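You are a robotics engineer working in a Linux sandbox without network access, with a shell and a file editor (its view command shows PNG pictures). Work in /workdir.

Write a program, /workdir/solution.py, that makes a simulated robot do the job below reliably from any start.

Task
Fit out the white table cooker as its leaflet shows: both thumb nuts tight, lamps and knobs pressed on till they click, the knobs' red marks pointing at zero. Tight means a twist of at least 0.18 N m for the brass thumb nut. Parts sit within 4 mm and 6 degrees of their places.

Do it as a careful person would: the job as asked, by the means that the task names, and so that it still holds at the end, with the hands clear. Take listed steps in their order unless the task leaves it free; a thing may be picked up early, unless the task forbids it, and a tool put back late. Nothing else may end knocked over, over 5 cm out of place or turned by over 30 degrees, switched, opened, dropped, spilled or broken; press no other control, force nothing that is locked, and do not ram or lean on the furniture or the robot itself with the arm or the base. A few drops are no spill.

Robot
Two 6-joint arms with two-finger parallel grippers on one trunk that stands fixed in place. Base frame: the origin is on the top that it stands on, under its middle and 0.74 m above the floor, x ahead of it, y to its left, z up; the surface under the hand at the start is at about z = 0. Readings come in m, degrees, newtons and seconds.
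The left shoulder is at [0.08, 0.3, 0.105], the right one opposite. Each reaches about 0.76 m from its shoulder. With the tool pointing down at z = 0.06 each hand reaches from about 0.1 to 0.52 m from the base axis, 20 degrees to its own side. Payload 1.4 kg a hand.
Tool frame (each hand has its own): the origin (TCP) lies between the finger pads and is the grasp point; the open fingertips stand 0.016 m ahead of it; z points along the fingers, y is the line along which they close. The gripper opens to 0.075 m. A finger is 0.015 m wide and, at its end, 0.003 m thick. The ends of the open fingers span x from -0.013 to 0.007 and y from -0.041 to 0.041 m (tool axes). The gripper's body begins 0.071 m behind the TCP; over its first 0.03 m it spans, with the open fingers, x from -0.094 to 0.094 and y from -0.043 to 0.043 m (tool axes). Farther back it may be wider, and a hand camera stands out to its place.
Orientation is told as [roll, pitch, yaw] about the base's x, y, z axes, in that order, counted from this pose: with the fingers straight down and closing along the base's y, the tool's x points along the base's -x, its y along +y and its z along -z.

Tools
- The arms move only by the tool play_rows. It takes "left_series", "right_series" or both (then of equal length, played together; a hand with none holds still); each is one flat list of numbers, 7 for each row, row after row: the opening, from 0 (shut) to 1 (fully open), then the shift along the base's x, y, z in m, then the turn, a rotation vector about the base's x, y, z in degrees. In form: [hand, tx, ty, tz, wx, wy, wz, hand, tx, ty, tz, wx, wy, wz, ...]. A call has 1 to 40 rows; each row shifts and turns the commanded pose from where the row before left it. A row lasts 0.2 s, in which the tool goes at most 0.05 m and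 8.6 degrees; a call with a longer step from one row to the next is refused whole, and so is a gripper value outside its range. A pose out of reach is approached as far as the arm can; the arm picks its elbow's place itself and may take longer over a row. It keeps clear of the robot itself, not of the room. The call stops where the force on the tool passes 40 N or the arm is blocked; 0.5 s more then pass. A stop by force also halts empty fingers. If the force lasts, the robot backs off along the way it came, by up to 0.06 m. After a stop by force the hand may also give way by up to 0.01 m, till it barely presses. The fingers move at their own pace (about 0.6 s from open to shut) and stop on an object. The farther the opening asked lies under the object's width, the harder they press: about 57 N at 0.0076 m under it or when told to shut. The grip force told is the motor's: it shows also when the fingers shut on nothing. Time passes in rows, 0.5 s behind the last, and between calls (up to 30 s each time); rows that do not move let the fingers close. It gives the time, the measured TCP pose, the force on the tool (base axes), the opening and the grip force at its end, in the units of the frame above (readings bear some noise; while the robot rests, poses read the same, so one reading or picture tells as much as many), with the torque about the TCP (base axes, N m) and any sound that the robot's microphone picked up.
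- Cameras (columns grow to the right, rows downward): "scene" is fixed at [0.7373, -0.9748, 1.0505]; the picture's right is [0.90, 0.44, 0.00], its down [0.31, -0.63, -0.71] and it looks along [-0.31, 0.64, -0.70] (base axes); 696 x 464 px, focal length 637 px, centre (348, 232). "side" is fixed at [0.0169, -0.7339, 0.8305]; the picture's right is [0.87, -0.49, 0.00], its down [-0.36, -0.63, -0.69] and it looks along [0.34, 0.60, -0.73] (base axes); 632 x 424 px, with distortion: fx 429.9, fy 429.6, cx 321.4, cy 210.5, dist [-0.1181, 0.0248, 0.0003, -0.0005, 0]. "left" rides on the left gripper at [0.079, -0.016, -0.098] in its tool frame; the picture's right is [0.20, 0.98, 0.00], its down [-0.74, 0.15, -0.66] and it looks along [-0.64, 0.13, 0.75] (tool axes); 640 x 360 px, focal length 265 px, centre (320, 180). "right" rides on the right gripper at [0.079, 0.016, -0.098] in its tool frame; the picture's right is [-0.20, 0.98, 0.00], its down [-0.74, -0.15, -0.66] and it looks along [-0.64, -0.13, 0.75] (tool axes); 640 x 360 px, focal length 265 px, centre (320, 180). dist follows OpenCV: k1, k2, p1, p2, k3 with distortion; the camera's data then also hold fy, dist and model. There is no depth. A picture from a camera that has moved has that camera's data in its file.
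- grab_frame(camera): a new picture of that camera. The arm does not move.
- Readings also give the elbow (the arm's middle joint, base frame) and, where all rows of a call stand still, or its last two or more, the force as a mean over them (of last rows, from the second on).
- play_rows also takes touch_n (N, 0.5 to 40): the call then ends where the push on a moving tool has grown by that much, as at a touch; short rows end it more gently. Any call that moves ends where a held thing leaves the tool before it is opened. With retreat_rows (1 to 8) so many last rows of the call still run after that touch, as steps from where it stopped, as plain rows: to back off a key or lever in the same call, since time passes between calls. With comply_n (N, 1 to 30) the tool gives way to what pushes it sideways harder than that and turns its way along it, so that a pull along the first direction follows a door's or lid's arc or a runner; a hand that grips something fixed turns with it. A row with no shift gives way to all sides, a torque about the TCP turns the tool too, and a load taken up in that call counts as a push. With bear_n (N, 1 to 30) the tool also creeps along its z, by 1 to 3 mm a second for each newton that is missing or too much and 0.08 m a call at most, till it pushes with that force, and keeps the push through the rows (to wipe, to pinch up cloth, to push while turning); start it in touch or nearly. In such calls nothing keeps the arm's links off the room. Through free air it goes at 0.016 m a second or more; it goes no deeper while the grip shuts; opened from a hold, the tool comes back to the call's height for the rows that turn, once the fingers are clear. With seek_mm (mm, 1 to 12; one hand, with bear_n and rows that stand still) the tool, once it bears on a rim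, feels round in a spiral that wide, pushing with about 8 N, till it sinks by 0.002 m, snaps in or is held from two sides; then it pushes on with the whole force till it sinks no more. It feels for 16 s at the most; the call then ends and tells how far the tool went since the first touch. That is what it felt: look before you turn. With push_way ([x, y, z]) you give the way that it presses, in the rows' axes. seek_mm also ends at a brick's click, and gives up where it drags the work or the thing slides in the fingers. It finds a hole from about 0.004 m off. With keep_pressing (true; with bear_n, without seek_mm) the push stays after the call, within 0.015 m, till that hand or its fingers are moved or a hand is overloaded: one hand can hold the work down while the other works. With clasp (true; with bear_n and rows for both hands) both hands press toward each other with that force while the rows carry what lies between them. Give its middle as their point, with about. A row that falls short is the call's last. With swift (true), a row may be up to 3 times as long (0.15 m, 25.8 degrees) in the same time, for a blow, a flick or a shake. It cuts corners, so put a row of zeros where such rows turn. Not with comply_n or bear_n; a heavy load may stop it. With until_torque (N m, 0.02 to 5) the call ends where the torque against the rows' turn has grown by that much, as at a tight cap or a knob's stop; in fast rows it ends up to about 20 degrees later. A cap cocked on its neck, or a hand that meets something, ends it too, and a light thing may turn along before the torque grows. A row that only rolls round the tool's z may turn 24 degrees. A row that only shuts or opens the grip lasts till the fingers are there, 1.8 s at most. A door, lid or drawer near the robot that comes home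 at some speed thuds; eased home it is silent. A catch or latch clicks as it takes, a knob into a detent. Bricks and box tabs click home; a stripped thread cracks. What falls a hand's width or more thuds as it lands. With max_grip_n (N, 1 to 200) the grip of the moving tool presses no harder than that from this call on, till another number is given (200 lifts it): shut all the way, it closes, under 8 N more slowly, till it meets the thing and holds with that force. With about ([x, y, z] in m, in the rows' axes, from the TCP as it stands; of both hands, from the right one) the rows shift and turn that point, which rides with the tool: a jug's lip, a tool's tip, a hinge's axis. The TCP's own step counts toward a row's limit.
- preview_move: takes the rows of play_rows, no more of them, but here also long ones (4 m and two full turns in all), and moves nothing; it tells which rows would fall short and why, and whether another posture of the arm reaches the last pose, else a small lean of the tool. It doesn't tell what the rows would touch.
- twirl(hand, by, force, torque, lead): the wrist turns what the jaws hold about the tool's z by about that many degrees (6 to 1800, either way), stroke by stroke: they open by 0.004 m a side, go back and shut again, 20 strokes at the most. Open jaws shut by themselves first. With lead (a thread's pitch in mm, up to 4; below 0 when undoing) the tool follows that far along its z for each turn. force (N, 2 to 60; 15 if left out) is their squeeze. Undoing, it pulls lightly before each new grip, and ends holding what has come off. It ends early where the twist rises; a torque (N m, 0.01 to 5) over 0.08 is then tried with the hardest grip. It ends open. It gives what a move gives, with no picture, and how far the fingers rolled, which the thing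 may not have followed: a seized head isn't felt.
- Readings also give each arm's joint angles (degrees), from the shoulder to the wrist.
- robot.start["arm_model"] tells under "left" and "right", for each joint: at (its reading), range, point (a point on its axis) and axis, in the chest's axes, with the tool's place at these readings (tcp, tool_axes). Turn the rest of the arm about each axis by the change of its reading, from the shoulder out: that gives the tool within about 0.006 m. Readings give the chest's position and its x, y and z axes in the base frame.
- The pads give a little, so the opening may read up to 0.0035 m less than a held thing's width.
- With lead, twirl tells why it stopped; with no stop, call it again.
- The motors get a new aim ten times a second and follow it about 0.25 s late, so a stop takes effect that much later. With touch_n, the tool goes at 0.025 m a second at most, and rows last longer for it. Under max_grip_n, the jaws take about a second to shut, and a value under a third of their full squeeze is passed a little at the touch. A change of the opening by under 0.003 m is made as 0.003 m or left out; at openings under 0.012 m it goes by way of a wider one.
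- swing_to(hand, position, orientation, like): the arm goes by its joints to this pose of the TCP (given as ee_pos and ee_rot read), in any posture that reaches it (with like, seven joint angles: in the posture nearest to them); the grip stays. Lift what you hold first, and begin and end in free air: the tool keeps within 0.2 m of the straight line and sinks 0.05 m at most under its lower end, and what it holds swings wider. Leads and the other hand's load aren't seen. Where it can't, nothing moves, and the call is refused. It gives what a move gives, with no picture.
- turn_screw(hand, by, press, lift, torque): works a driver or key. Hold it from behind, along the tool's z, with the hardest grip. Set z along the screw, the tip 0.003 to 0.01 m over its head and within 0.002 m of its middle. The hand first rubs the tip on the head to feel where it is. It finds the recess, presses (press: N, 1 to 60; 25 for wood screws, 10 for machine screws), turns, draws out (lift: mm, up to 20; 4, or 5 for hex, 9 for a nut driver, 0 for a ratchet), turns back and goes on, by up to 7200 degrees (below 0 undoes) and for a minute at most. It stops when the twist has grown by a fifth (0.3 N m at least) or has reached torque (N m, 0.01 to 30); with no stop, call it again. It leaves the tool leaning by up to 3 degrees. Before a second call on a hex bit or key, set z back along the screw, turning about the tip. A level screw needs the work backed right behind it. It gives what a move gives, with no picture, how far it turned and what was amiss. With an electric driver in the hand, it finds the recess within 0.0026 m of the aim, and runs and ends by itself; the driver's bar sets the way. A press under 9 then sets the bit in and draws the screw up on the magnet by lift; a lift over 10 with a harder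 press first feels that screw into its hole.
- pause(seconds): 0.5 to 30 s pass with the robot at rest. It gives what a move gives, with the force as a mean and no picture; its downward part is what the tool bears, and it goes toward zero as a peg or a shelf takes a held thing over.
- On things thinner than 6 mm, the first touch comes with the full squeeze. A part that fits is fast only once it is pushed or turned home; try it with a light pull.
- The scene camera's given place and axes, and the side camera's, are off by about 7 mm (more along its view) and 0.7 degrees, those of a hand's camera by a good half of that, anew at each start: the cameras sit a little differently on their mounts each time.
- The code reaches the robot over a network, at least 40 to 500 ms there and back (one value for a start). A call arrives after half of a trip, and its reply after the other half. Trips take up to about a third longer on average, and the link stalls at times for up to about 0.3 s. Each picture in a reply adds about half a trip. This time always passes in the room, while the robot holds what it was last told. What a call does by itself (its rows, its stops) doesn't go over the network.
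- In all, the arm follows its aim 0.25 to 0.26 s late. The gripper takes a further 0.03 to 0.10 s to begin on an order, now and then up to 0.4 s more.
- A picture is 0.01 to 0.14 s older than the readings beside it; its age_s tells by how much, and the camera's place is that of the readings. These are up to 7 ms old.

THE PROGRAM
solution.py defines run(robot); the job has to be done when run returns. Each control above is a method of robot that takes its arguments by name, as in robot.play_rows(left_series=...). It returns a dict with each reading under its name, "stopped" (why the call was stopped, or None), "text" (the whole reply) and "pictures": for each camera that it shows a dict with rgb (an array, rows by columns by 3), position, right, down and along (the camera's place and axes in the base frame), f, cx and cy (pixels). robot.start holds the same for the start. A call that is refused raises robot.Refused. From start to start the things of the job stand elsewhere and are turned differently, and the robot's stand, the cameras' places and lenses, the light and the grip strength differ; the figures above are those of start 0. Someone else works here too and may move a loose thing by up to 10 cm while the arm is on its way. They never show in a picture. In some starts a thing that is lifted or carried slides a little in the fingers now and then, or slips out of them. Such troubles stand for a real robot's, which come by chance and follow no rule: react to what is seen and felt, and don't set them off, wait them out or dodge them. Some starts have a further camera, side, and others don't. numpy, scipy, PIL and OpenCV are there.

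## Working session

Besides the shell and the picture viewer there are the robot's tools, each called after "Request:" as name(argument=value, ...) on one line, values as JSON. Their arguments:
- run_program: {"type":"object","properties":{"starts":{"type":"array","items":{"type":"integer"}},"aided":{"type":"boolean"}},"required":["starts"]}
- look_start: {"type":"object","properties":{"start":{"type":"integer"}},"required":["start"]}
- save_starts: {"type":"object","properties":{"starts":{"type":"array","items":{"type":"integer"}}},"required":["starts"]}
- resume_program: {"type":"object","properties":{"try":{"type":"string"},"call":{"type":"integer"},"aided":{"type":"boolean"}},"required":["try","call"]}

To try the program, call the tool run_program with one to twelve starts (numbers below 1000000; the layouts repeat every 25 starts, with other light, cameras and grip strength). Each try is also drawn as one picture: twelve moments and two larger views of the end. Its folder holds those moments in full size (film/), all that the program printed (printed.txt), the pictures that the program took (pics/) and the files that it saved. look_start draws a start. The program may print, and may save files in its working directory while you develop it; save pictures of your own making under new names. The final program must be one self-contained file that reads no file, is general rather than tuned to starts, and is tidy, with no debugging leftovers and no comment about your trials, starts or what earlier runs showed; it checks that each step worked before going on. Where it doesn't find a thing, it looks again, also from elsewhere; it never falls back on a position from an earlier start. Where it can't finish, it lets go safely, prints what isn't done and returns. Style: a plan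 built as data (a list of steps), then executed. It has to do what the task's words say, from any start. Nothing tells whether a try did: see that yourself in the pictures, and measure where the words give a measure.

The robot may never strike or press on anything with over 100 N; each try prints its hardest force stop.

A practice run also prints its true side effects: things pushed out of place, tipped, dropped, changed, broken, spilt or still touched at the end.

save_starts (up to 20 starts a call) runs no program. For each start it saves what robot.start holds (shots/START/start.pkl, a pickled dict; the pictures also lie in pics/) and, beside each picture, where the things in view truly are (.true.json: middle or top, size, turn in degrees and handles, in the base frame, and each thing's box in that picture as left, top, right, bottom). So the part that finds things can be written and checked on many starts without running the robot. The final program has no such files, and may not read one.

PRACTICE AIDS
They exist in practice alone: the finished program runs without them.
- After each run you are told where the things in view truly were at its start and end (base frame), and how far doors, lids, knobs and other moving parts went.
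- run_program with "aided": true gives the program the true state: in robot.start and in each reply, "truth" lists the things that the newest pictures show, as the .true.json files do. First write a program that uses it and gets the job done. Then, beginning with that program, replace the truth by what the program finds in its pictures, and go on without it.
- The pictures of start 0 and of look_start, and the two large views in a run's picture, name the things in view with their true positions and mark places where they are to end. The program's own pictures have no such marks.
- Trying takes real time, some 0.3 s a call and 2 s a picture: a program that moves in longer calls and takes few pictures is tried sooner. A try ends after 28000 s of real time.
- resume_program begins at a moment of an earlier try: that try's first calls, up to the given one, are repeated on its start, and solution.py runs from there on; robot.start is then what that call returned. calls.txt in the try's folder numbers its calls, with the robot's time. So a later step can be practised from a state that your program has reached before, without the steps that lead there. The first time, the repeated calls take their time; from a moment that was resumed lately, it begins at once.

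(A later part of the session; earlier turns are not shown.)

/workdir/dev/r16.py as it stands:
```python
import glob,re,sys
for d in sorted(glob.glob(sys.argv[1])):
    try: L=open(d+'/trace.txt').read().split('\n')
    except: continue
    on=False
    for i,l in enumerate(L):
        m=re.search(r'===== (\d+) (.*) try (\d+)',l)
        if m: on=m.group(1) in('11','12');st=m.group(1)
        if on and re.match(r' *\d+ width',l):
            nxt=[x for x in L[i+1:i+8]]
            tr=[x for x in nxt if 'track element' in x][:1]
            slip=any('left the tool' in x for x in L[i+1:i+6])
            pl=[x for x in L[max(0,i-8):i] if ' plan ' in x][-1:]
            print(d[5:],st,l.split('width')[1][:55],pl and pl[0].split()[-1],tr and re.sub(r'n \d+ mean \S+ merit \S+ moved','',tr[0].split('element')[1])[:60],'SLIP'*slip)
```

```bash
cd /workdir && cat src/d_models.py src/i_plan.py
```

```text
# ------------------------------------------------------------------------------------------------
# The things, in millimetres
# ------------------------------------------------------------------------------------------------

# Cross-sections of a finger from the tip back: z, camera side, far side, thickness at each of the two.
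FINGER = np.array([[14.2, 6.2, -5.3, 2.7, 2], [-8.5, 5.8, -23.6, 6.7, 4], [-25, 7, -34.2, 11.2, 6],
                   [-42.5, 6.4, -49.2, 20.4, 8], [-56, 9, -62, 23, 10], [-68, 15, -94, 24, 12]])


def gripper_solids(width):
    """The fingers and what the hand's own camera sees of the body, in the tool frame."""
    half = width / 2 / MM
    solids = [box((-60, 22), (-48, 48), (-92, -66), "finger", step=FAR)]
    for s in (1, -1):
        rings = [np.array([(back, s * half, z), (front, s * half, z), (front, s * (half + thick), z),
                           (back, s * (half + thin), z)]) * MM for z, front, back, thick, thin in FINGER]
        solids += [Solid(a, b, "finger") for a, b in zip(rings, rings[1:])]
        solids.append(box((-60, 17), sorted((s * (half - 40), s * (half + 31))), (-76, -62), "finger", step=FAR))
    return solids


REGULATOR_AT, CAPACITOR_AT, TERMINAL_AT, ELEMENT_AT, STUD_AT = (106, 98), (66, 0), (-112, 0), (-14, 98), (106, 166)
LAMP_AT = 28
PEGS_AT = [(ELEMENT_AT[0] + 52 * math.cos(a * DEG), s * ELEMENT_AT[1] + 52 * math.sin(a * DEG))
           for s in (1, -1) for a in (120, 240, 0)]


def pan_solids():
    solids = [box((-142, 142), (-202, 202), (5, 8), "floor", step=FAR)]
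    pockets = [(CAPACITOR_AT, 8.5, 14, 8.4), (TERMINAL_AT, 12, 22, 10.3)]
    for s in (1, -1):
        solids += [box(sorted((s * 143, s * 140)), (-203, 203), (5, 29), "wall", top="rim", step=5 * MM),
                   box((-143, 143), sorted((s * 203, s * 200)), (5, 29), "wall", top="rim", step=5 * MM),
                   drum(8, (8, 36.2), "steel", (STUD_AT[0], s * STUD_AT[1]), sides=6, top="shine"),
                   drum(2.5, (36.2, 53), "shine", (STUD_AT[0], s * STUD_AT[1]), sides=10)]
        solids += [drum(3, (8, 42), "steel", (-110.4, s * ELEMENT_AT[1] + y), sides=10, top="shine")
                   for y in (-23.5, 23.5)]
        for angle in (45, 135, 225, 315):
            place = shift(ELEMENT_AT[0] * MM, s * ELEMENT_AT[1] * MM) @ turn(EZ, angle * DEG)
            stem, flare = box((84, 85.5), (-6, 6), (8, 34), "steel"), box((87.7, 89), (-6, 6), (0, 39), "steel")
            solids += [stem.at(place), Solid(stem.high, flare.high, "shine").at(place)]
        pockets.append(((REGULATOR_AT[0], s * REGULATOR_AT[1]), 18, 22, 10.4))
    for ((x, y), wide, long, mouth), s in itertools.product(pockets, (1, -1)):
        solids.append(box((x - wide - 2.6, x + wide + 2.6), sorted((y + s * long, y + s * (long + 2.6))), (8, 14),
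                          "black", step=2.1 * MM))
        solids += [box(sorted((x + r * wide, x + r * (wide + 2.6))), sorted((y + s * mouth, y + s * (long + 2.6))),
                       (8, 14), "black", step=2.1 * MM) for r in (1, -1)]
    return solids + [drum(3.5, (8, 18.5), "steel", at, sides=10, top="shine") for at in PEGS_AT]


def board_solids(long, wide):
    return [box((-long, long), (-wide, wide), (0, 7.6), "edge", top="board", step=6 * MM)]


def rack_solids():
    """The board with the holder for the lamps and the pegs for the springs."""
    solids = board_solids(174.5, 99.5) + [box((71.4, 165.8), (55.1, 84.8), (7, 28), "edge", top="board", step=3 * MM)]
    for x in (94, 146):
        solids.append(drum(5.6, (11, 28.1), "bore", (x, 70), sides=10, hollow=True))
        solids += [drum(3.2, (7, 16), "edge", (x, y), top="board", sides=10) for y in (-70, -24, 22)]
    return solids


def rest_solids():
    return board_solids(28, 197) + [box((-22, 22), (y - 9, y + 9), (7, 24), "edge") for y in (-130, 130)]


def bench_solids():
    """The bench top, with its origin on the front edge."""
    return [box((-1000, 0), (-1000, 1000), (-40, 0), "table", step=10 * MM)]


def stand_solids():
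    """The robot's own pole, and the plates and feet of its arms."""
    solids = [drum(57, (0, 45), "liner", step=FAR), drum(40, (45, 400), "liner", step=FAR)]
    for y in (-300, 300):
        solids += [box((22, 98), (y - 100, y + 100), (0, 6), "panel", step=FAR),
                   drum(48, (6, 160), "finger", (60, y), step=FAR)]
    return solids


def regulator_solids():
    solids = [box((-16.8, 16.8), (-20.8, 20.8), (0, 17.2), "case"),
              box((-16.8, 16.8), (-20.8, 20.8), (17.2, 23), "mirror", top="plate"),
              box((7.4, 16.4), (-19.8, 19.8), (22, 23.1), "blue"), box((15, 16.9), (-16, 16), (5, 13.6), "blue"),
              drum(3, (23, 46.5), "mirror", sides=10, top="shine")]
    return solids + [box((-13.8, -12.8), (y - 3, y + 3), (23, 26), "brass") for y in (-13.8, 13.8)]


def terminal_solids():
    solids = [box((-10.8, 10.8), (-20.8, 20.8), (0, 18.6), "white")]
    for y in (-13, 0, 13):
        solids += [drum(3.3, (18, 18.9), "brass", (0, y), sides=10),
                   drum(2.8, (-10.9, 10.9), "black", (-7.8, y), sides=10).at(turn(EY, 90 * DEG))]
    return solids


def element_solids():
    solids = hoop(68.6, 80.7, (8.7, 27.2), "liner", top="ring", step=4 * MM)
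    solids += hoop(80.7, 82.6, (0, 19), "mirror", step=4 * MM)
    return solids + [drum(80, (0, 8.7), "coil", step=FAR), box((-105.2, -84.4), (-17.8, 17.8), (6, 24.4), "ceramic"),
                     box((-102.2, -87.4), (-14.8, 14.8), (24, 24.9), "lid"),
                     box((-69, 25), (-1.6, 1.6), (17, 20), "rim", step=4 * MM)]


def panel_solids():
    solids = [box((-28, 28), (-185, 185), (0, 3), "panel", step=4 * MM)]
    for s, paint in ((-1, "orange"), (1, "red")):
        solids += [drum(11.3, (2, 3.1), paint, (0, s * LAMP_AT)), drum(5.5, (2, 3.2), "bore", (0, s * LAMP_AT)),
                   drum(4.9, (2, 3.1), "bore", (0, s * REGULATOR_AT[1]), sides=12),
                   drum(3.5, (2, 3.1), "bore", (0, s * STUD_AT[1]), sides=10)]
    return solids


def nut_solids():
    return [drum(13.1, (5, 14), "brass", sides=20), drum(6.2, (0, 5), "brass"),
            drum(2.6, (-0.1, 14.1), "bore", sides=10)]


def lamp_solids(paint, side):
    return [drum(3.3, (0, 4), "black", taper=-1.4, sides=12), drum(4.7, (4, 17), "black", sides=12),
            drum(7.6, (17, 19), "mirror"), drum(6.9, (19, 26.8), side, top=paint),
            drum(6.9, (26.8, 27.8), paint, taper=0.8)]


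def knob_solids():
    return [drum(16.9, (0, 16.2), "white", taper=0.4, sides=24), box((-16, -1.7), (-1.45, 1.45), (17.3, 17.5), "red"),
            box((-17.1, -14), (-1.45, 1.45), (4, 15.8), "red"), drum(3.2, (-0.1, 1), "bore", sides=10)]


class Kind:
    """A sort of thing: its shape, the turns that leave it the same, how it may lie and how it may be held.

    ups are its own directions that may point up at rest; rests those with which it may be put down.
    A pinch is a point (mm), the direction along which the fingers close on it, the width there, and how far past
    the point their tips may reach. lean is how far from upright the fingers may come at it, in degrees, and
    aside how far from their tips' middle they take it, toward the side where the pads widen.
    alike are the moves that keep its outline; the paints in marks, seen against those in plain, tell them apart.
    """

    def __init__(self, name, solids, same=1, either_end=False, is_round=False, ups=(EZ,), pinches=(), mass=0.0,
                 alike=(), marks=(), plain=(), rests=None, lean=180, aside=0):
        self.name, self.shape, self.is_round, self.mass = name, Shape(solids), is_round, mass
        self.ups = [unit(up) for up in ups]
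        self.rests = [unit(up) for up in rests or ups]
        self.stands = any(up[2] > 0.99 for up in self.rests)
        self.spins, self.squeeze = same > 2, 200 if mass else 30
        turns = [turn(EZ, 2 * math.pi * k / same) for k in range(same)]
        flip = frame(None, self.shape.middle) @ turn(EX, math.pi) @ frame(None, -self.shape.middle)
        self.same = np.array(turns + [flip @ T for T in turns] * either_end)
        self.skin = self.shape.skin(300 if self.shape.reach > 0.05 else 100)
        self.feet = self.shape.points[::len(self.shape.points) // 120 + 1]
        self.alike, self.height = np.array(alike), self.shape.corners[:, 2].max()
        if marks:
            dense = self.shape.skin(600)
            marked = np.isin(dense[2], [PAINT[name] for name in marks])
            self.marks, self.plain = [column[marked] for column in dense], np.array([PAINT[name] for name in plain])
        if not pinches:
            return
        grasps = []
        angles = np.arange(-lean, min(lean + 1, 180), 7.5)
        for (point, closing, width, depths), sense, angle in itertools.product(pinches, (1, -1), angles * DEG):
            across = sense * unit(closing)
            along = rot(across * angle) @ (EX if closing[2] else -EZ)
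            pinched = frame(np.c_[np.cross(across, along), across, along], np.array(point) * MM)
            grasps += [(pinched @ shift(aside * MM, 0, depth * MM - FINGERTIP), width * MM, depth * MM)
                       for depth in depths]
        self.grasps, self.widths, self.depths = map(np.array, zip(*grasps))

    def resting(self, up, yaw=0.0, spin=0.0):
        """Its frames, for arrays of angles, with the middle above the origin and the lowest corner at height 0."""
        tipped = swing(up, EZ)
        T = np.zeros(np.shape(yaw) + (4, 4))
        T[..., :3, :3] = about_axis(2, yaw) @ tipped @ about_axis(2, spin + 0 * yaw)
        T[..., :2, 3] = -(T[..., :3, :3] @ self.shape.middle)[..., :2]
        T[..., 2, 3], T[..., 3, 3] = -(self.shape.corners @ tipped[2]).min(), 1
        return T


def all_round(radius, height, width, depths, count):
    """Pinches at equal angles about a thing's axis; on a wall, at the middles of its flats."""
    return [((radius * math.cos(a), radius * math.sin(a), height), (math.cos(a), math.sin(a), 0), width, depths)
            for a in (2 * np.arange(count) + 1 if radius else np.arange(count)) * math.pi / count]


def turns_about(axis, count, height=0.0):
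    """Turns at equal angles about an axis through a point of a thing's own z axis."""
    return [shift(z=height * MM) @ turn(axis, 2 * math.pi * k / count) @ shift(z=-height * MM) for k in range(count)]


FINGERTIP = 15 * MM
PAN, BOARD, RACK = Kind("pan", pan_solids()), Kind("board", board_solids(173, 105)), Kind("rack", rack_solids())
REST, STAND, BENCH = Kind("rest", rest_solids()), Kind("stand", stand_solids()), Kind("bench", bench_solids())
SPRING = Kind("support spring", [drum(7.2, (0, 19.8), "spring")], 24, True, True, (EZ, EX),
              [((0, 0, 10), EY, 15, (3, 7)), ((0, 0, 14), EY, 15, (3, 7)), ((0, 0, 10), EZ, 20, (2,))])
CAPACITOR = Kind("capacitor", [box((-7.4, 7.4), (-12.9, 12.9), (0, 22), "yellow")], 2, True, False, (EZ, EX, EY),
                 [((0, 0, z), way, width, (3, 7)) for z in (11, 15) for way, width in ((EX, 15), (EY, 26))]
                 + [((0, 0, 11), EZ, 22, (2,))])
TERMINAL = Kind("terminal block", terminal_solids(), 2, ups=(EZ, EX, EY, -EZ),
                pinches=[((0, 0, z), way, width, (3, 7)) for z in (10, 14) for way, width in ((EX, 22), (EY, 42))]
                + [((0, 0, 9.5), EZ, 19, (2,))],
                alike=turns_about(EY, 4, 9.3), marks=("brass", "black"), plain=("white",))
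REGULATOR = Kind("energy regulator", regulator_solids(), ups=(EZ, EX, -EX, EY, -EY),
                 pinches=[((0, 0, z), way, width, (3, 7)) for z in (12, 16) for way, width in ((EX, 34), (EY, 42))],
                 alike=turns_about(EZ, 2), marks=("blue",), plain=("case", "plate", "mirror"))
ELEMENT = Kind("element", element_solids(), is_round=True, mass=0.3, lean=15, aside=5,
               pinches=[pinch for pinch in all_round(74.3, 19, 14, (5.5,), 16) if pinch[0][0] > -60],
               alike=turns_about(EZ, 120), marks=("lid",), plain=("table", "board", "ring", "coil", "panel"))
PANEL = Kind("control panel", panel_solids(), mass=0.17, lean=30,
             pinches=[((0, y, 1.5), EX, 56, (6, 9)) for y in (-50, -25, 0, 25, 50)],
             alike=[shift(y=y * MM) @ T for y in range(-150, 151, 3) for T in turns_about(EZ, 2)],
             marks=("orange", "red"), plain=("panel",))
NUT = Kind("thumb nut", nut_solids(), 24, False, True, (EZ, -EZ, EX, (5, 0, 7)),
           [((0, 0, 9.5), EY, 26, (3, 6)), ((0, 0, 7), EY, 26, (2,)), ((0, 0, 7), EZ, 14, (2,))],
           rests=(EZ, -EZ, EX))
LAMPS = {paint: Kind(paint + " lamp", lamp_solids(paint, side), 24, False, True, (EZ, -EZ, (5, 0, 1)),
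                     [((0, 0, 23), EY, 15, (3, 5)), ((0, 0, 21.5), EY, 15, (3,))], rests=(-EZ, (5, 0, 1)))
         for paint, side in (("orange", "amber"), ("red", "ruby"))}
KNOB = Kind("knob", knob_solids(), 1, False, True, (EZ, -EZ, EX),
            all_round(0, 9.5, 34, (3, 7), 12) + [((0, 0, 8.1), EZ, 17, (2,))],
            alike=[A @ B for A in turns_about(EX, 2, 8.1) for B in turns_about(EZ, 90)],
            marks=("red", "bore"), plain=("white",))


# ------------------------------------------------------------------------------------------------
# The plan, and choosing how to hold a thing
# ------------------------------------------------------------------------------------------------

class Slot:
    """A part's place in the pan's frame, in millimetres.

    engage is how far above that place the part meets what guides it, and play how far off it may be there.
    slack is how far above its place it may be let go; travel how much farther it is then screwed or pressed down.
    host is the slot whose part has the hole or the shaft that this one goes on.
    """

    def __init__(self, name, kind, at, engage, play, slack=0, travel=0, host=None):
        self.name, self.kind, self.host, self.place = name, kind, host, shift(*np.array(at) * MM)
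        self.engage, self.play, self.slack, self.travel = engage * MM, play * MM, slack * MM, travel * MM


def both_sides(name, kind, at, z, hosts=(None, None), **numbers):
    return [Slot(f"{word} {name}", kind, (at[0], side * at[1], z), host=host, **numbers)
            for word, side, host in zip(("right", "left"), (-1, 1), hosts)]


SPRING_SLOTS = [Slot(f"spring {k + 1}", SPRING, (*at, 8), 10.5, 1.5, slack=4) for k, at in enumerate(PEGS_AT)]
BLOCK_SLOTS = [Slot("capacitor", CAPACITOR, (*CAPACITOR_AT, 8), 6, 1.1, slack=2),
               Slot("terminal block", TERMINAL, (*TERMINAL_AT, 8), 6, 1.1, slack=2)]
REGULATOR_SLOTS = both_sides("regulator", REGULATOR, REGULATOR_AT, 8, engage=6, play=1.1, slack=2)
ELEMENT_SLOTS = both_sides("element", ELEMENT, ELEMENT_AT, 28, engage=11, play=2)
PANEL_SLOT = Slot("control panel", PANEL, (STUD_AT[0], 0, 36.2), 17, 1)
NUT_SLOTS = both_sides("thumb nut", NUT, STUD_AT, 44.5, engage=8.5, play=1, travel=5.3)
LAMP_SLOTS = [Slot(f"{paint} lamp", LAMPS[paint], (STUD_AT[0], y, 24), 15.2, 1.8, slack=6, travel=1.8, host=PANEL_SLOT)
              for paint, y in (("orange", -LAMP_AT), ("red", LAMP_AT))]
KNOB_SLOTS = both_sides("knob", KNOB, REGULATOR_AT, 44.8, REGULATOR_SLOTS, engage=9.7, play=1, travel=1.3)
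INNER_SLOTS = SPRING_SLOTS + BLOCK_SLOTS + REGULATOR_SLOTS

# Each step names a method of Job and the slots that it works on, in the order of the leaflet.
PLAN = [
    *(("fit", slot) for slot in INNER_SLOTS),
    ("review", *INNER_SLOTS),
    *(("fit", slot) for slot in ELEMENT_SLOTS),
    ("review", *BLOCK_SLOTS, *REGULATOR_SLOTS, *ELEMENT_SLOTS),
    ("fit", PANEL_SLOT),
    *((action, slot) for slot in NUT_SLOTS for action in ("fit", "run_down", "tighten")),
    *((action, slot) for slot in LAMP_SLOTS for action in ("fit", "press")),
    *((action, slot) for slot in KNOB_SLOTS for action in ("fit", "press", "point")),
    ("review", *BLOCK_SLOTS, *ELEMENT_SLOTS, *LAMP_SLOTS, *KNOB_SLOTS),
]

PARTS = [slot.kind for action, slot, *_ in PLAN if action == "fit"]

HOVER = 30 * MM
GAPS = (4.5 * MM, 2.2 * MM)
STEEPEST = 52 * DEG


def tilt_of(tools):
    return np.arccos(-tools[..., 2, 2].clip(-1, 1))


def backed(tool, distance):
    """The tool frame drawn back as nearly straight up as the plane of its pads allows."""
    return shift(*distance * unit(EZ - tool[:3, 1] * tool[2, 1])) @ tool


def fingers_down(tip, tilts):
    """Tool frames with the fingertips at a point: for each tilt, two clockwise turns in small steps."""
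    return np.array([[shift(*tip) @ turn(EZ, -angle * DEG) @ turn(EY, tilt * DEG) @ frame(DOWN) @ shift(z=-FINGERTIP)
                      for angle in range(0, 720, 5)] for tilt in tilts])


def longest_run(flags):
    """The indices of the longest unbroken row of true flags."""
    labels = ndimage.label(flags)[0]
    return np.flatnonzero(labels == np.bincount(labels, flags).argmax()) if flags.any() else []


def next_offset(misses, play):
    """Where a part is likeliest to go in, counted from where its place is seen, given where it did not."""
    offsets = grid((0, 0), (6 * MM, 6 * MM), 0.25 * MM)
    belief = (1 + np.sum((offsets / max(MM, 0.7 * play)) ** 2, -1) / 3) ** -2.5
    for age, miss in enumerate(misses[::-1]):
        belief *= 1 - 0.8 * 0.98 ** age * np.exp(-np.sum(((offsets - miss)[..., :2] / play) ** 2, -1) ** 2)
    return offsets.reshape(-1, 3)[ndimage.gaussian_filter(belief, 3 * play / MM, mode="constant").argmax()]


def rate(hand, tools, widths, terrain, gap=GAPS[1], hover=HOVER):
    """How well a hand can come down to each tool frame and work its fingers there: 1.5 at best, -9 if not at all."""
    shape, quality = tools.shape[:-2], np.full(tools.shape[:-2], -9.0).ravel()
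    tools, widths = tools.reshape(-1, 4, 4), np.broadcast_to(widths, shape).ravel()
    usable = np.flatnonzero((tilt_of(tools) < STEEPEST) & (np.abs(tools[:, 2, 1]) < 0.45) & hand.keeps_off(tools))
    for k in np.array_split(usable, len(usable) // 2000 + 1):
        room = np.minimum(*(hand.arm.room(hand.arm.posture(shift(z=z) @ tools[k])) for z in (0, hover)))
        k, room = k[room > 0.5 * DEG], room[room > 0.5 * DEG]
        tips = np.minimum(*(headroom(TIP_POINTS, tools[k], widths[k] + g, terrain, terrain.near) for g in (0, 2 * gap)))
        k, room, tips = (column[tips > -2 * MM] for column in (k, room, tips))
        grazing = 0.25 * (2.5 - tips / MM).clip(0) + 0.4 * (-tips / MM).clip(0)
        body, cramped = (headroom(points, tools[k], widths[k] + 2 * gap, terrain, terrain.wide)
                         for points in (BODY_POINTS, TIP_POINTS[::3]))
        quality[k] = np.where(body > 0, 1.5 - 0.45 * (tilt_of(tools[k]) / (45 * DEG)) ** 2
                              - 0.6 * (1 - room / (10 * DEG)).clip(0) - grazing
                              - 0.1 * (5 - body / MM).clip(0) - 0.05 * (-cramped / MM).clip(0, 6), -9)
    return quality.reshape(shape)


class Planner:
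    """Weighs the ways of bringing one thing to its place: at once, or by putting it down and taking it anew."""

    GOOD = 0.35
    rng = np.random.default_rng(0)

    def __init__(self, hands, slot, goal, terrain):
        self.hands, self.slot, self.kind, self.terrain = hands, slot, slot.kind, terrain
        self.endings = list(itertools.product(sorted({0, slot.slack}), slot.kind.same))
        self.goals = np.array([shift(z=early) @ goal @ same for early, same in self.endings])
        self.firm = -0.04 * (self.kind.depths.max() - self.kind.depths) / MM
        self.at_goal = {hand: self.rate_goals(hand, self.kind.grasps, self.kind.widths).max(0) + self.firm
                        for hand in hands}
        self.enough = min(0.2, max(quality.max() for quality in self.at_goal.values()) - 0.5)

    def rate_goals(self, hand, grasps, widths):
        """Quality for each of the goal frames and each grasp."""
        tools = self.goals[:, None] @ grasps
        quality = rate(hand, tools, widths, self.terrain, hover=self.slot.engage + 20 * MM)
        quality -= 0.9 * (tilt_of(tools) / (45 * DEG)) ** 2 * (self.slot.travel > 0 and self.kind.stands)
        return quality - np.array([[0.2 * (early > 0)] for early, _ in self.endings])

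    def free_spots(self):
        """The roomiest places on the bench, the boards, the pan's floor and the panel."""
        top = self.terrain.top
        level = (self.terrain.near - cv2.erode(top, np.ones((3, 3), np.uint8)) < 0.3 * MM) & (top > -MM)
        room = cv2.distanceTransform((level & ((top < 10 * MM) | (np.abs(top - 39.2 * MM) < MM))).astype(np.uint8),
                                     cv2.DIST_L2, 3) * MM
        spots = grid((0.28, self.goals[0, 1, 3] * 0.1), (0.17, 0.44), 4 * MM).reshape(-1, 3)
        spots[:, 2] = self.terrain.height(spots)
        room, chosen = room[self.terrain.cell(spots)].clip(0, self.kind.shape.reach + 0.04), []
        while room.max() > self.kind.shape.reach * 0.9 + 3 * MM and len(chosen) < 24:
            chosen.append(np.r_[spots[room.argmax()], room.max()])
            room[np.linalg.norm(spots - chosen[-1][:3], axis=1) < 0.06] = 0
        return np.array(chosen).reshape(-1, 4)

    def ways_to_rest(self, grasps, merit):
        """The best ways of letting go over the origin: grasp index, frame at rest, frame at the release."""
        kind, ways = self.kind, []
        rolls = np.array(turns_about(EZ, 24)) if kind.is_round else np.eye(4)[None]
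        for up in kind.rests:
            rests = kind.resting(up) @ (kind.same if kind.spins else kind.same[:, None] @ rolls).reshape(-1, 4, 4)
            if abs(up[2]) > 0.99:
                rests = rests[np.unique(np.round(rests[:, 2, 2]), return_index=True)[1]]
            tools = rests[:, None] @ grasps
            tilt = np.where(np.abs(tools[..., 2, 1]) < 0.15, tilt_of(tools), math.pi)
            score = merit - 0.45 * ((tilt - 15 * DEG).clip(0) / (45 * DEG)) ** 2 + self.rng.uniform(0, 0.1, tilt.shape)
            for i, k in zip(*np.unravel_index(np.argsort(-score, None)[:24], score.shape)):
                corners, middle = apply(rests[i], kind.shape.corners), apply(rests[i], kind.shape.middle)
                ahead = unit(tools[i, k, :3, 2] * [1, 1, 0] + 1e-9)
                tipping = math.atan2((corners[corners[:, 2] < MM] @ ahead).max(), middle[2])
                lean = np.clip(tilt[i, k] - 28 * DEG, 0, min(0.6 * tipping if kind.stands else math.pi, 30 * DEG))
                leaning = shift(*middle) @ turn(np.cross(ahead, -EZ), lean) @ shift(*-middle) @ rests[i]
                if tilt[i, k] - lean < STEEPEST:
                    ways.append((k, rests[i], shift(z=-apply(leaning, kind.shape.corners)[:, 2].min()) @ leaning))
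        return ways

    def prospects(self, poses):
        """How near a thing at rest in each of these poses is to its place."""
        kind = self.kind
        frames = (poses[:, None] @ kind.same[::3 if kind.spins else 1])[:, :, None]
        rights = np.arccos(-kind.grasps[:, 2, 2].clip(-1, 1)) < 58 * DEG * kind.stands
        value = np.zeros(len(poses))
        for hand in self.hands:
            for bonus, merit in ((1.5, self.at_goal[hand]), (0.2, np.where(rights, 1 + self.firm, -9))):
                tilts = tilt_of(frames @ kind.grasps[merit > self.GOOD]) if (merit > self.GOOD).any() else None
                if tilts is None:
                    continue
                usable = np.flatnonzero(merit > self.GOOD)
                score = merit[usable] - 0.45 * (tilts.min(1) / (45 * DEG)) ** 2 + self.rng.uniform(0, 0.3, len(usable))
                picked = usable[np.argsort(-score, 1)[:, :16]]
                quality = rate(hand, frames @ kind.grasps[picked][:, None], kind.widths[picked][:, None], self.terrain)
                quality = np.minimum(quality.max(1), merit[picked]).max(1)
                value = np.maximum(value, np.where(quality > self.GOOD, quality + bonus, 0))
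        return value

    def stopover(self, hand, grasps, widths, merit):
        """The best way to put the thing down: quality, prospect, grasp index, frames at rest and at the release."""
        ways, spots = self.ways_to_rest(grasps, merit), self.free_spots()
        if not ways or not len(spots):
            return -9, 0, 0, None, None
        index, rests, releases = map(np.array, zip(*ways))
        places = np.array([[shift(*spot[:3]) @ turn(EZ, a * DEG) for a in range(0, 360, 20)] for spot in spots])
        quality = rate(hand, places[:, :, None] @ (releases @ grasps[index]), widths[index], self.terrain, GAPS[0])
        quality = np.minimum(quality - 0.3 * (1 - spots[:, 3, None, None] / spots[0, 3]), merit[index])
        ups, least = np.round(rests[:, 2, 2]), np.clip(quality.max() - 0.3, -1.5, 0)
        picks = []
        for spot, up in itertools.product(range(len(spots)), np.unique(ups)):
            own = np.where(ups == up, quality[spot], -9)
            picks += [(spot, yaw, own[yaw].argmax()) for yaw in np.flatnonzero(own.max(1) > least)]
        if not picks:
            return -9, 0, 0, None, None
        spot, yaw, way = np.array(picks).T
        poses = places[spot, yaw] @ rests[way]
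        prospect = self.prospects(poses)
        carried = np.linalg.norm(poses[:, :2, 3] - (self.goals[0, :2, 3] + hand.tool[:2, 3]) / 2, axis=1)
        upright = (poses[:, None] @ self.kind.same)[..., 2, 2].max(1)
        k = np.argmax(quality[spot, yaw, way] + prospect + 0.8 * upright - 0.5 * carried)
        return (quality[spot[k], yaw[k], way[k]], prospect[k], index[way[k]], poses[k],
                places[spot[k], yaw[k]] @ releases[way[k]])

    def pick(self, pose, shunned, stopovers):
        """The best way to take the thing: score, hand, the tool's frame in the thing's, its width, the finger gap."""
        kind, choices, ratings = self.kind, [], {}
        tools = (pose @ kind.same)[:, None] @ kind.grasps
        for hand in self.hands:
            quality = np.array([rate(hand, tools, kind.widths, self.terrain, gap) - 0.2 * k
                                for k, gap in enumerate(GAPS)])
            for tool in shunned:
                quality -= 0.3 * (np.einsum("skij,ij->sk", tools[..., :3, :3], tool[:3, :3]) > 2.85)
            ratings[hand], best = quality, quality.max((0, 1)) + self.firm
            both = np.minimum(best, self.at_goal[hand])
            k = np.argmax(both + 0.3 * (best + self.at_goal[hand]))
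            choices.append((both[k] + 0.25 * stopovers, hand, k))
        if max(choice[0] for choice in choices) < 0.75:
            for hand in self.hands:
                best = ratings[hand].max((0, 1)) + self.firm
                usable = np.flatnonzero(best > -1)
                if len(usable):
                    quality, prospect, k, *_ = self.stopover(hand, kind.grasps[usable], kind.widths[usable],
                                                             best[usable])
                    afterwards = prospect - 1.5 if prospect > 1.5 else 0.25 * prospect - 0.1
                    choices.append((min(quality, afterwards, 1.1) - 0.3, hand, usable[k]))
        score, hand, k = max(choices, key=lambda choice: choice[0])
        gap, same = np.unravel_index(ratings[hand][:, :, k].argmax(), ratings[hand].shape[:2])
        if TRACE: trace("plan", kind.name, ["%.2f %s" % (c[0], c[1].name) for c in choices], "tilt", round(tilt_of(tools[same, k]) / DEG))
        return score, hand, kind.same[same] @ kind.grasps[k], kind.widths[k], GAPS[gap]
```

```bash
cd /workdir && cat src/j_job.py src/h_survey.py; cat dev/stub.py; cat dev/build.py
```

```text
# ------------------------------------------------------------------------------------------------
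# Keeping track of the things
# ------------------------------------------------------------------------------------------------

class Bench:
    """The hands, what they know of the things on the bench, and their ways of looking."""

    def __init__(self, robot):
        self.hands = [Hand(robot, name) for name in HANDS[::-1]]
        self.things, self.pan = [], None

    def others(self, thing):
        return [other for other in self.things if other is not thing]

    def loose(self):
        return [thing for thing in self.things if thing.kind in PARTS and not thing.slot]

    def missing(self):
        kinds = list(PARTS)
        for thing in self.things + [hand.held for hand in self.hands if hand.held]:
            if thing.kind in kinds:
                kinds.remove(thing.kind)
        return kinds

    def make_way(self, hand):
        """Parks the other hand, and gives the terrain."""
        terrain = Terrain(self.things)
        for other in self.hands:
            if other is not hand:
                other.park(terrain)
        return terrain

    def survey(self):
        """Finds the pan, calibrates both arms on it, and finds the bench, the boards and the parts."""
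        self.things, self.pan = [], None
        unknown = Terrain([Thing(BENCH, shift(0.65, z=0.06)), Thing(STAND, np.eye(4))])
        for hand in self.hands:
            hand.park(unknown)
        views = {hand: self.calibrate(hand, unknown) for hand in self.hands}
        everything = sum(views.values(), [])
        pan = self.pan.pose
        self.things += [Thing(BENCH, find_front_edge(everything, pan)), Thing(STAND, self.hands[0].arm.base)]
        for hand, kind in zip(self.hands, (RACK, BOARD)):
            pose = find_board(kind, views[hand][-7:], self.things, apply(pan, [-0.03, 0.335 * hand.side, 0]))
            if pose is not None:
                self.things.append(Thing(kind, pose))
        self.things += search(PARTS, everything, self.things, pan[:2, 3] - (0.03, 0), (0.23, 0.56))
        self.things += [Thing(REST, shift(*thing.pose[:2, 3]) @ turn(EZ, yaw_of(thing.pose)))
                        for thing in self.things if thing.kind is PANEL]
        if TRACE: self.views = everything; trace("missing", [k.name for k in self.missing()])

    def calibrate(self, hand, terrain):
        calibration, views = Calibration(hand.arm), []
        for x, y in ((0.33, 0.03), (0.33, 0.12), (0.25, 0.0), (0.42, 0.05), (0.33, -0.08)):
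            centre = np.array([x, y * hand.side, 0])
            area = grid(centre, (0.14, 0.16), 0.04, 0.07).reshape(-1, 3)
            hand.travel(hand.viewpoints(area, 1, terrain, nearest=0.17, margin=0.05)[0], terrain, margin=0.04)
            views.append(hand.view())
            seen = calibration.find_pan(views[-1], centre)
            if seen is not None:
                break
        else:
            raise Trouble("the cooker's pan is not to be found")
        if self.pan is None:
            self.pan = Thing(PAN, shift(*seen[:2, 3]) @ turn(EZ, yaw_of(seen)))
            self.things.append(self.pan)
        pan = self.pan.pose
        calibration.add(views[-1], pan, seen)
        bare = Terrain([Thing(BENCH, shift(0.65)), Thing(STAND, np.eye(4)), self.pan])
        bare.cruise = terrain.cruise
        areas = ((-0.04, 0.05), (0.2, 0.14), 7, 1.2), ((0, 0.36), (0.19, 0.15), 7, 0.0)
        for (x, y), half, count, variety in areas:
            area = grid(pan[:2, 3] + (x, y * hand.side), half, 0.03, 0.02).reshape(-1, 3)
            for k, tool in enumerate(hand.viewpoints(area, count, bare, views, 0.15, 0.03, variety)):
                hand.opening = (0.25, 0.6, 1.0)[k % 3] if y < 0.2 else 0.0
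                hand.travel(tool, terrain, margin=0.025)
                views.append(hand.view())
                calibration.add(views[-1], pan)
        calibration.finish(views, pan)
        hand.park(terrain)
        return views

    def look(self, points, count, nearest=0.11, margin=12 * MM, taken=()):
        """Pictures of some points from several sides, taken by the nearer hand."""
        hand = self.hands[int(points[:, 1].mean() > self.pan.pose[1, 3])]
        terrain, views = self.make_way(hand), []
        for tool in hand.viewpoints(points, count, terrain, taken, nearest, margin):
            hand.travel(tool, terrain, margin=margin, last=0.25)
            views.append(hand.view())
        return views

    def inspect(self, thing):
        """Looks closely at how a loose thing lies; forgets it if it is not there."""
        kind, others = thing.kind, self.others(thing)
        points = apply(thing.pose, kind.feet[::12])
        points[:, 2] = points[:, 2].max() + MM
        scenes = {view: Scene(view, others) for view in self.look(points, 3, max(0.11, kind.shape.reach))}
        found = identify([kind], thing.middle, scenes, others, Terrain(others), np.random.default_rng(0), thing.pose)
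        if TRACE: trace("inspect", kind.name, found and (round(found.support, 2), mmdeg(gap(found.pose, thing.pose)), found.pose[2, :3]), [show(v, [found or thing]) for v in scenes])
        if not found:
            self.lost(thing)
        thing.pose, thing.sure = found.pose, True

    def lost(self, thing):
        """Forgets a thing and looks for it round where it was."""
        self.things = self.others(thing)
        self.rescan(thing.middle[:2], (0.13, 0.13))
        raise Trouble(f"the {thing.kind.name} was not where it had been")

    def rescan(self, centre, half, count=6):
        """Looks over an area anew: checks the loose things known there and searches it for the missing ones."""
        terrain = Terrain(self.things)
        points = grid(centre, half, 0.025).reshape(-1, 3)
        points[:, 2] = terrain.near[terrain.cell(points)] + 8 * MM
        points = points[(points[:, 2] > 0) & (points[:, 2] < 0.08) & (points[:, 0] > 0.1)]
        if not len(points):
            return
        views = self.look(points, count, 0.14, 25 * MM)
        scenes = [Scene(view, [thing for thing in self.things if thing not in self.loose()]) for view in views]
        for thing in self.loose():
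            gain, area = evidence(thing.kind, thing.pose[None], scenes)
            if area[0] > thing.kind.shape.reach ** 2 and gain[0] < 0.3 * area[0]:
                self.things.remove(thing)
        self.things += search(self.missing(), views, self.things, centre, half)
        if TRACE: trace("rescan", centre, "missing", [k.name for k in self.missing()], [show(v, self.loose(), False) for v in views])

    def find(self, kind):
        """The loose things of a kind, after searching the whole bench if none is known."""
        for x, y in itertools.product((0.07, -0.13), (-0.36, 0.36, -0.12, 0.12)):
            if any(thing.kind is kind for thing in self.loose()):
                break
            self.rescan(self.pan.pose[:2, 3] + (x, y), (0.13, 0.17))
        things = [thing for thing in self.loose() if thing.kind is kind]
        if not things:
            raise Trouble(f"no {kind.name} is to be found")
        return things

    def sight_pan(self, view, held=()):
        """The move from where the cooker is believed to stand to where this view shows it."""
        pan = self.pan.pose
        firmness = firm_in(view.frame, pan, 1.2 * MM, 0.3 * DEG)
        around = among(self.others(self.pan) + list(held))
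        fit = Fit(PAN.shape, pan, [view], firmness, (5, 3, 2, 2), around)
        if fit.support < 0.45 and fit.count > 60:
            firmness = firm_at(PAN, pan, [15 * MM, 15 * MM, MM], [0.3 * DEG, 0.3 * DEG, 3 * DEG])
            starts = [shift(*spot) @ pan for spot in grid((0, 0), (8 * MM, 8 * MM), 7.9 * MM).reshape(-1, 3)]
            wider = max((Fit(PAN.shape, start, [view], firmness, (12, 8, 5, 3, 2), around, pan) for start in starts),
                        key=lambda fit: fit.support)
            if TRACE: trace("PAN WIDER sup %.2f -> %.2f" % (fit.support, wider.support), mmdeg(gap(wider.pose, pan)), show(view, [Thing(PAN, wider.pose)]))
            fit = wider if wider.support > max(fit.support + 0.15, 0.5) else fit
        if TRACE: trace("pan sup %.2f n %.0f" % (fit.support, fit.count), mmdeg(gap(fit.pose @ inv(pan) @ view.tool, view.tool)))
        return fit.pose @ inv(pan)


# ------------------------------------------------------------------------------------------------
# Getting to know the arms and the bench
# ------------------------------------------------------------------------------------------------

class Calibration:
    """Learns an arm's errors from its camera's views of the pan and of its own fingers."""

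    def __init__(self, arm):
        self.arm, self.sightings, self.mounts = arm, {}, {}

    def balance_on_fingers(self, view):
        core = cv2.erode(view.gripper.astype(np.uint8), disc(10)) > 0
        white = 1 / np.maximum(view.image[core].mean(0), 1)
        self.arm.white = (white / white.mean()).astype(np.float32)

    def balance_on_pan(self, pan):
        floor = apply(pan, grid((0, 0), (0.12, 0.18), 0.01, 8 * MM).reshape(-1, 3))
        seen = np.vstack([view.colours(uv[view.shows(uv)]) for view in self.sightings for uv in [view.project(floor)]])
        self.arm.white = (self.arm.white * COLOUR[PAINT["floor"]] / np.median(seen, 0)).astype(np.float32)

    def find_pan(self, view, centre):
        """The pan's frame as this view shows it before any calibration, or None."""
        self.balance_on_fingers(view)
        scene, rng = Scene(view, []), np.random.default_rng(0)
        firmness = stiffness(15 * MM, 4 * DEG)
        best = None
        for attempt in range(30):
            if attempt % 10 == 0:
                guess = guess_pose(PAN, EZ, centre, 0.12, [scene], None, rng, 0.35, 5 * MM, True)[1]
            start = moved(guess, rng.normal(0, 1, 6) * np.repeat([5 * MM, 1.5 * DEG], 3) * (attempt % 10 > 0))
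            fit = Fit(PAN.shape, start, [view], firmness, (16, 12, 8, 5, 3, 2, 2))
            if fit.count > 150 and (best is None or fit.support > best.support):
                best = fit
            if best and best.support > 0.72:
                break
        if TRACE: trace("find_pan", attempt, best and (round(best.support, 2), round(best.count), best.pose[:3, 3]))
        return best.pose if best and best.support > 0.6 else None

    def add(self, view, pan, seen_at=None):
        """Takes in a view if it shows enough of the pan; seen_at is where the pan was found in it."""
        view.refresh()
        slopes = self.arm.camera_slopes(view.q, view.way)[1]
        doubt = slopes @ self.arm.doubt @ slopes.T + np.linalg.inv(stiffness(0.5 * MM, 0.15 * DEG))
        blur = view.focal * (math.sqrt(np.trace(doubt[:3, :3])) / 0.15 + math.sqrt(np.trace(doubt[3:, 3:])))
        guess = np.zeros(6)
        if seen_at is not None:
            guess, blur = gap(pan @ inv(seen_at) @ view.frame, view.frame), 4
        rng = np.random.default_rng(0)
        for attempt in range(20 if blur > 8 else 3):
            reaches = [r for r in (20, 16, 12, 8, 5, 3, 2, 2) if r < max(1.5 * blur, 5.5) + 5 * attempt]
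            seen, information, fit = sighting(view, PAN.shape, pan, doubt, reaches, guess)
            if fit.count < 60:
                break
            if fit.support > 0.65:
                self.sightings[view] = view.q, view.way, seen, information
                self.arm.calibrate(self.sightings.values(), self.mounts.values())
                break
            guess = rng.multivariate_normal(np.zeros(6), 0.4 * doubt)
        if TRACE and fit.count > 60 and fit.support < 0.65: print("  sighting", attempt, round(blur), round(fit.count), round(fit.support, 2))

    def add_fingers(self, view):
        """Ties the camera to the fingers, where they stand out against what lies behind them."""
        view.refresh()
        solids = gripper_solids(view.width)
        fingers = Shape(solids[1:4] + solids[7:10])
        axes = np.kron(np.eye(2), view.tool[:3, :3])
        doubt = axes @ self.arm.doubt[Arm.MOUNT, Arm.MOUNT] @ axes.T + np.linalg.inv(stiffness(0.3 * MM, 0.1 * DEG))
        seen, information, fit = sighting(view, fingers, view.tool, doubt, (6, 4, 3, 2), around=among([]), masked=False)
        if TRACE > 1: print("  fingers", round(view.width, 3), round(fit.count), round(fit.support, 2), (gap(inv(view.tool) @ seen, self.arm.mount) / ([MM] * 3 + [DEG] * 3)).round(2))
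        if fit.support > 0.3:
            self.mounts[view] = inv(view.tool) @ seen, axes.T @ information @ axes / 25

    def finish(self, views, pan):
        self.balance_on_pan(pan)
        for view in views:
            self.add(view, pan)
        for view in list(self.sightings)[:6]:
            self.add_fingers(view)
        self.arm.calibrate(self.sightings.values(), self.mounts.values())
        for view in views:
            view.refresh()


def find_front_edge(views, pan):
    """The bench, from how far beyond the pan its wood reaches."""
    spots = apply(pan, grid((0.35, 0), (0.2, 0.45), 4 * MM))
    woody = np.zeros(len(spots))
    for view in views:
        uv = view.project(spots)
        shown = view.shows(uv) & (np.abs((spots - pan[:3, 3]) @ pan[:3, 1]) > 0.21)
        woody += np.sum(shown * np.sign(tones(view.colours(uv))[..., 1] - 0.2), 1)
    guess = shift(spots[np.cumsum(woody).argmax(), spots.shape[1] // 2, 0], pan[1, 3])
    firmness = stiffness([20 * MM, 0.1 * MM, 0.1 * MM], [0.01 * DEG, 0.01 * DEG, 3 * DEG])
    return Fit(BENCH.shape, guess, views, firmness, (24, 16, 8, 4, 3), among([Thing(PAN, pan)])).pose


def find_board(kind, views, things, centre):
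    """A board's frame near a place, from where the wood gets lighter across its outline; or None."""
    long, wide, top = kind.shape.solids[0].high.max(0)
    span, step = 40, 2 * MM
    spots = grid(centre, np.array([long, wide]) + (span + 12) * step, step, top)
    slopes = []
    for view in views:
        uv = view.project(spots)
        tone = tones(view.colours(uv))
        woody = ndimage.minimum_filter(view.shows(uv) & (tone[..., 1] > 0.15), 3)
        slopes.append(np.stack(np.gradient(tone[..., 0]), -1).clip(-0.1, 0.1) * woody[..., None])
    slope = np.sum(slopes, 0) / (np.count_nonzero(slopes, 0) + 1)
    along = np.linspace(-1, 1, 50)
    outline = np.vstack([np.c_[np.roll([along * 0 + s, along], k, 0).T * [long, wide],
                               np.tile(-s * np.eye(2)[k], (50, 1))] for k in (0, 1) for s in (1, -1)])
    guesses = []
    for yaw in np.arange(-10, 10.1, 0.5) * DEG:
        R = about_axis(2, yaw)[:2, :2]
        cells = np.round(outline[:, :2] @ R.T / step + np.array(slope.shape[:2]) / 2 - span).astype(int).clip(0)
        score = sum(slope[i:i + 2 * span, j:j + 2 * span] @ inward for (i, j), inward in
                    zip(np.minimum(cells, np.array(slope.shape[:2]) - 2 * span), outline[:, 2:] @ R.T))
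        at = centre[:2] + (np.array(np.unravel_index(score.argmax(), score.shape)) - span) * step
        guesses.append((score.max(), shift(*at) @ turn(EZ, yaw)))
    guess = max(guesses, key=lambda g: g[0])[1]
    firmness = stiffness([3 * MM, 3 * MM, 0.1 * MM], [0.02 * DEG, 0.02 * DEG, DEG])
    fit = Fit(kind.shape, guess, views, firmness, (6, 4, 3, 2), among(things))
    if TRACE: trace("board", kind.name, round(fit.support, 2), guess[:3, 3], fit.pose[:3, 3], round(yaw_of(fit.pose) / DEG, 1))
    return fit.pose if fit.support > 0.3 else None
import sys
sys.path.insert(0,'/workdir/dev')
from drive import run
# builds the single-file program: python3 dev/build.py [out]
import glob,sys,re,ast,collections
head='''"""Fits out the table cooker in the order of its leaflet.

Each hand's camera is first calibrated on the cooker's pan, and the loose parts are found by matching models of
them to the pictures. PLAN then lists the steps; Job carries them out, checks each one by sight, feel or sound,
and tries again where a check fails.
"""
'''
lines=[l for f in sorted(glob.glob('/workdir/src/[a-z]_*.py')) for l in open(f).read().splitlines() if not re.match(r'\s*(if TRACE|TRACE = False)',l)]
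text=head+'\n'.join(lines)+'\n'
out=sys.argv[1] if len(sys.argv)>1 else '/tmp/built.py'
tree=ast.parse(text);open(out,'w').write(text)
assert not re.search(r'TRACE|[^.]trace\(|mmdeg|show\(',text)
for i,l in enumerate(text.splitlines()):
    if len(l)>120: print('long',i+1,len(l),l.strip()[:60])
loads=collections.Counter(n.id for n in ast.walk(tree) if isinstance(n,ast.Name) and isinstance(n.ctx,ast.Load))
attrs=collections.Counter(n.attr for n in ast.walk(tree) if isinstance(n,ast.Attribute) and isinstance(n.ctx,ast.Load))
for f in ast.walk(tree):
    if isinstance(f,ast.FunctionDef):
        st={n.id for n in ast.walk(f) if isinstance(n,ast.Name) and isinstance(n.ctx,ast.Store)}|{a.arg for a in f.args.args}
        ld={n.id for n in ast.walk(f) if isinstance(n,ast.Name) and isinstance(n.ctx,ast.Load)}
        for v in st-ld-{'_','self'}: print('unused local',f.name,v)
        if not loads[f.name] and not attrs[f.name] and not f.name.startswith('__'): print('unused function',f.name)
    if isinstance(f,ast.Attribute) and isinstance(f.ctx,ast.Store) and not attrs[f.attr]: print('unused attribute',f.attr)
for n in tree.body:
    for body in ([n] if not isinstance(n,ast.ClassDef) else n.body):
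        if isinstance(body,ast.Assign):
            for t in ast.walk(body):
                if isinstance(t,ast.Name) and isinstance(t.ctx,ast.Store) and not loads[t.id] and not attrs[t.id]: print('unused name',t.id)
print(out,len(text.splitlines()),'lines')
```

```bash
cd /workdir && export OMP_NUM_THREADS=1 && python3 dev/r16.py 'runs/030_start*' | cut -c1-200 | head -50; ls runs/030_start131 | head -30; grep -n -i "stop" runs/030_start131/calls.txt | head; grep -n -i "stop" runs/030_start131/trace.txt | head
```

```text
030_start1 11  12.8 of 14.0 force 54 [-1.0 -0.0 -1.8 | 0.2 -0.2 0.4] 0  sup 0.74/0.43  [0.6 -0.0 0.0 | 0.1 -0.5 -0.2] #102 
030_start1 11  12.8 of 14.0 force 54 [-0.6 0.1 -0.8 | 0.1 0.0 -0.1] 0  sup 0.69/0.41  [0.6 0.0 -0.0 | 0.2 -0.0 -0.2] #110 
030_start1 12  14.7 of 14.0 force 54 [-1.6 0.6 -2.1 | -0.4 -0.3 0.5] 19  sup 0.58/0.37  [-0.3 0.0 -1.0 | -0.5 -1.5 -1.1] #120 
030_start1 12  13.4 of 14.0 force 54 [-0.0 0.8 -2.3 | -0.3 0.2 -0.2] 7  sup 0.75/0.49  [-0.2 -0.6 0.6 | -0.0 0.0 0.5] #146 
030_start11 11  13.0 of 14.0 force 52 [-1.5 0.8 -2.4 | -0.2 -0.2 -0.0] 0  sup 0.63/0.40  [0.1 -0.5 0.2 | -0.5 -0.1 0.1] #109 
030_start11 11  13.0 of 14.0 force 52 [0.3 -0.2 -2.3 | -0.1 0.1 0.2] 7  sup 0.77/0.76  [0.0 -0.2 -0.3 | -0.3 0.2 0.0] #120 
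030_start11 12  13.0 of 14.0 force 52 [1.6 -1.1 -1.4 | -0.4 0.2 -0.4] 0  sup 0.51/0.42  [-0.1 -1.5 -0.2 | -1.1 -0.3 -0.6] #125 
030_start131 11  12.9 of 14.0 force 55 [-0.8 0.1 -2.5 | -0.3 -0.0 -0.2] 0  sup 0.67/0.45  [0.0 -0.5 0.4 | -0.3 -0.0 -0.2] #111 
030_start131 12  12.9 of 14.0 force 55 [0.5 -0.2 -2.0 | 0.3 0.2 -0.3] 0  sup 0.59/0.46  [-0.0 0.1 0.1 | -0.5 0.4 1.1] #117 
030_start3 11  12.9 of 14.0 force 57 [-0.6 1.0 -2.6 | -0.2 0.2 0.0] 0  sup 0.71/0.35  [-0.2 0.5 -0.4 | -0.2 -0.1 0.0] #89 
030_start3 11  13.3 of 14.0 force 57 [1.5 -0.5 0.9 | 0.3 0.2 0.2] 0  sup 0.20/0.29  [2.1 -1.1 -6.8 | -3.0 -3.3 -0.6] #100 
030_start3 11  12.9 of 14.0 force 56 [-0.0 0.4 -2.3 | -0.3 -0.1 -0.2] 0  sup 0.71/0.37  [0.2 -0.2 -0.3 | -0.3 -0.3 -0.1] #125 
030_start3 12  13.7 of 14.0 force 57 [1.7 0.0 -2.2 | -0.0 0.2 -0.5] 0  sup 0.63/0.51  [-0.0 0.2 -0.5 | -0.3 -0.3 0.3] #130 
030_start5 11  12.9 of 14.0 force 51 [-0.4 0.2 -2.1 | 0.1 0.0 -0.1] 0  sup 0.70/0.59  [-0.2 -0.1 0.3 | -0.4 -0.0 -0.1] #109 
030_start5 11  12.9 of 14.0 force 51 [0.3 0.5 -1.5 | -0.6 -0.2 -1.2] 2  sup 0.66/0.65  [-0.2 0.5 -0.8 | -0.4 -0.1 1.2] #117 
030_start5 12  12.9 of 14.0 force 51 [0.9 1.4 -2.3 | -0.1 0.2 0.5] 0  sup 0.61/0.47  [0.1 -0.1 0.1 | -0.2 0.6 1.9] #122 
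030_start8 11  12.9 of 14.0 force 51 [1.0 0.7 -2.2 | -0.2 0.0 -0.4] 0  sup 0.67/0.57  [-0.0 -0.3 0.2 | -0.4 -0.0 0.5] #137 
030_start8 11  12.9 of 14.0 force 51 [-0.6 0.7 -2.4 | 0.1 -0.5 0.1] 0  sup 0.68/0.28  [-1.1 -0.4 1.2 | -0.0 -0.7 0.7] #145 
030_start8 11  12.9 of 14.0 force 51 [-1.3 1.1 -1.4 | -0.2 -0.5 0.2] 0  sup 0.69/0.46  [0.2 -0.1 -0.9 | 0.2 -0.4 -0.4] #153 
030_start8 12  12.9 of 14.0 force 51 [0.2 -0.1 -1.4 | -0.2 0.1 0.4] 8  sup 0.73/0.38  [0.6 -0.2 -1.3 | 0.0 -0.8 -0.4] #161 
calls.txt
ck_00.pkl
ck_01.pkl
ck_02.pkl
ck_03.pkl
ck_04.pkl
ck_05.pkl
ck_06.pkl
ck_07.pkl
ck_08.pkl
ck_09.pkl
ck_10.pkl
ck_11.pkl
ck_12.pkl
ck_13.pkl
ck_14.pkl
ck_end.pkl
dbg
film
film.png
log.pkl
pics
printed.txt
solution.py
survey.pkl
trace.txt
54: 110 stopover [np.float64(1.0), np.float64(2.9875)] [ 0.354 -0.382  0.028]
83: 142 stopover [np.float64(0.836971815428579), np.float64(3.0)] [ 0.154 -0.401  0.008]
112: 177 stopover [np.float64(1.0), np.float64(3.0)] [ 0.354 -0.382  0.028]
141: 210 stopover [np.float64(0.9190543405372051), np.float64(3.0)] [ 0.354 -0.385  0.028]
```

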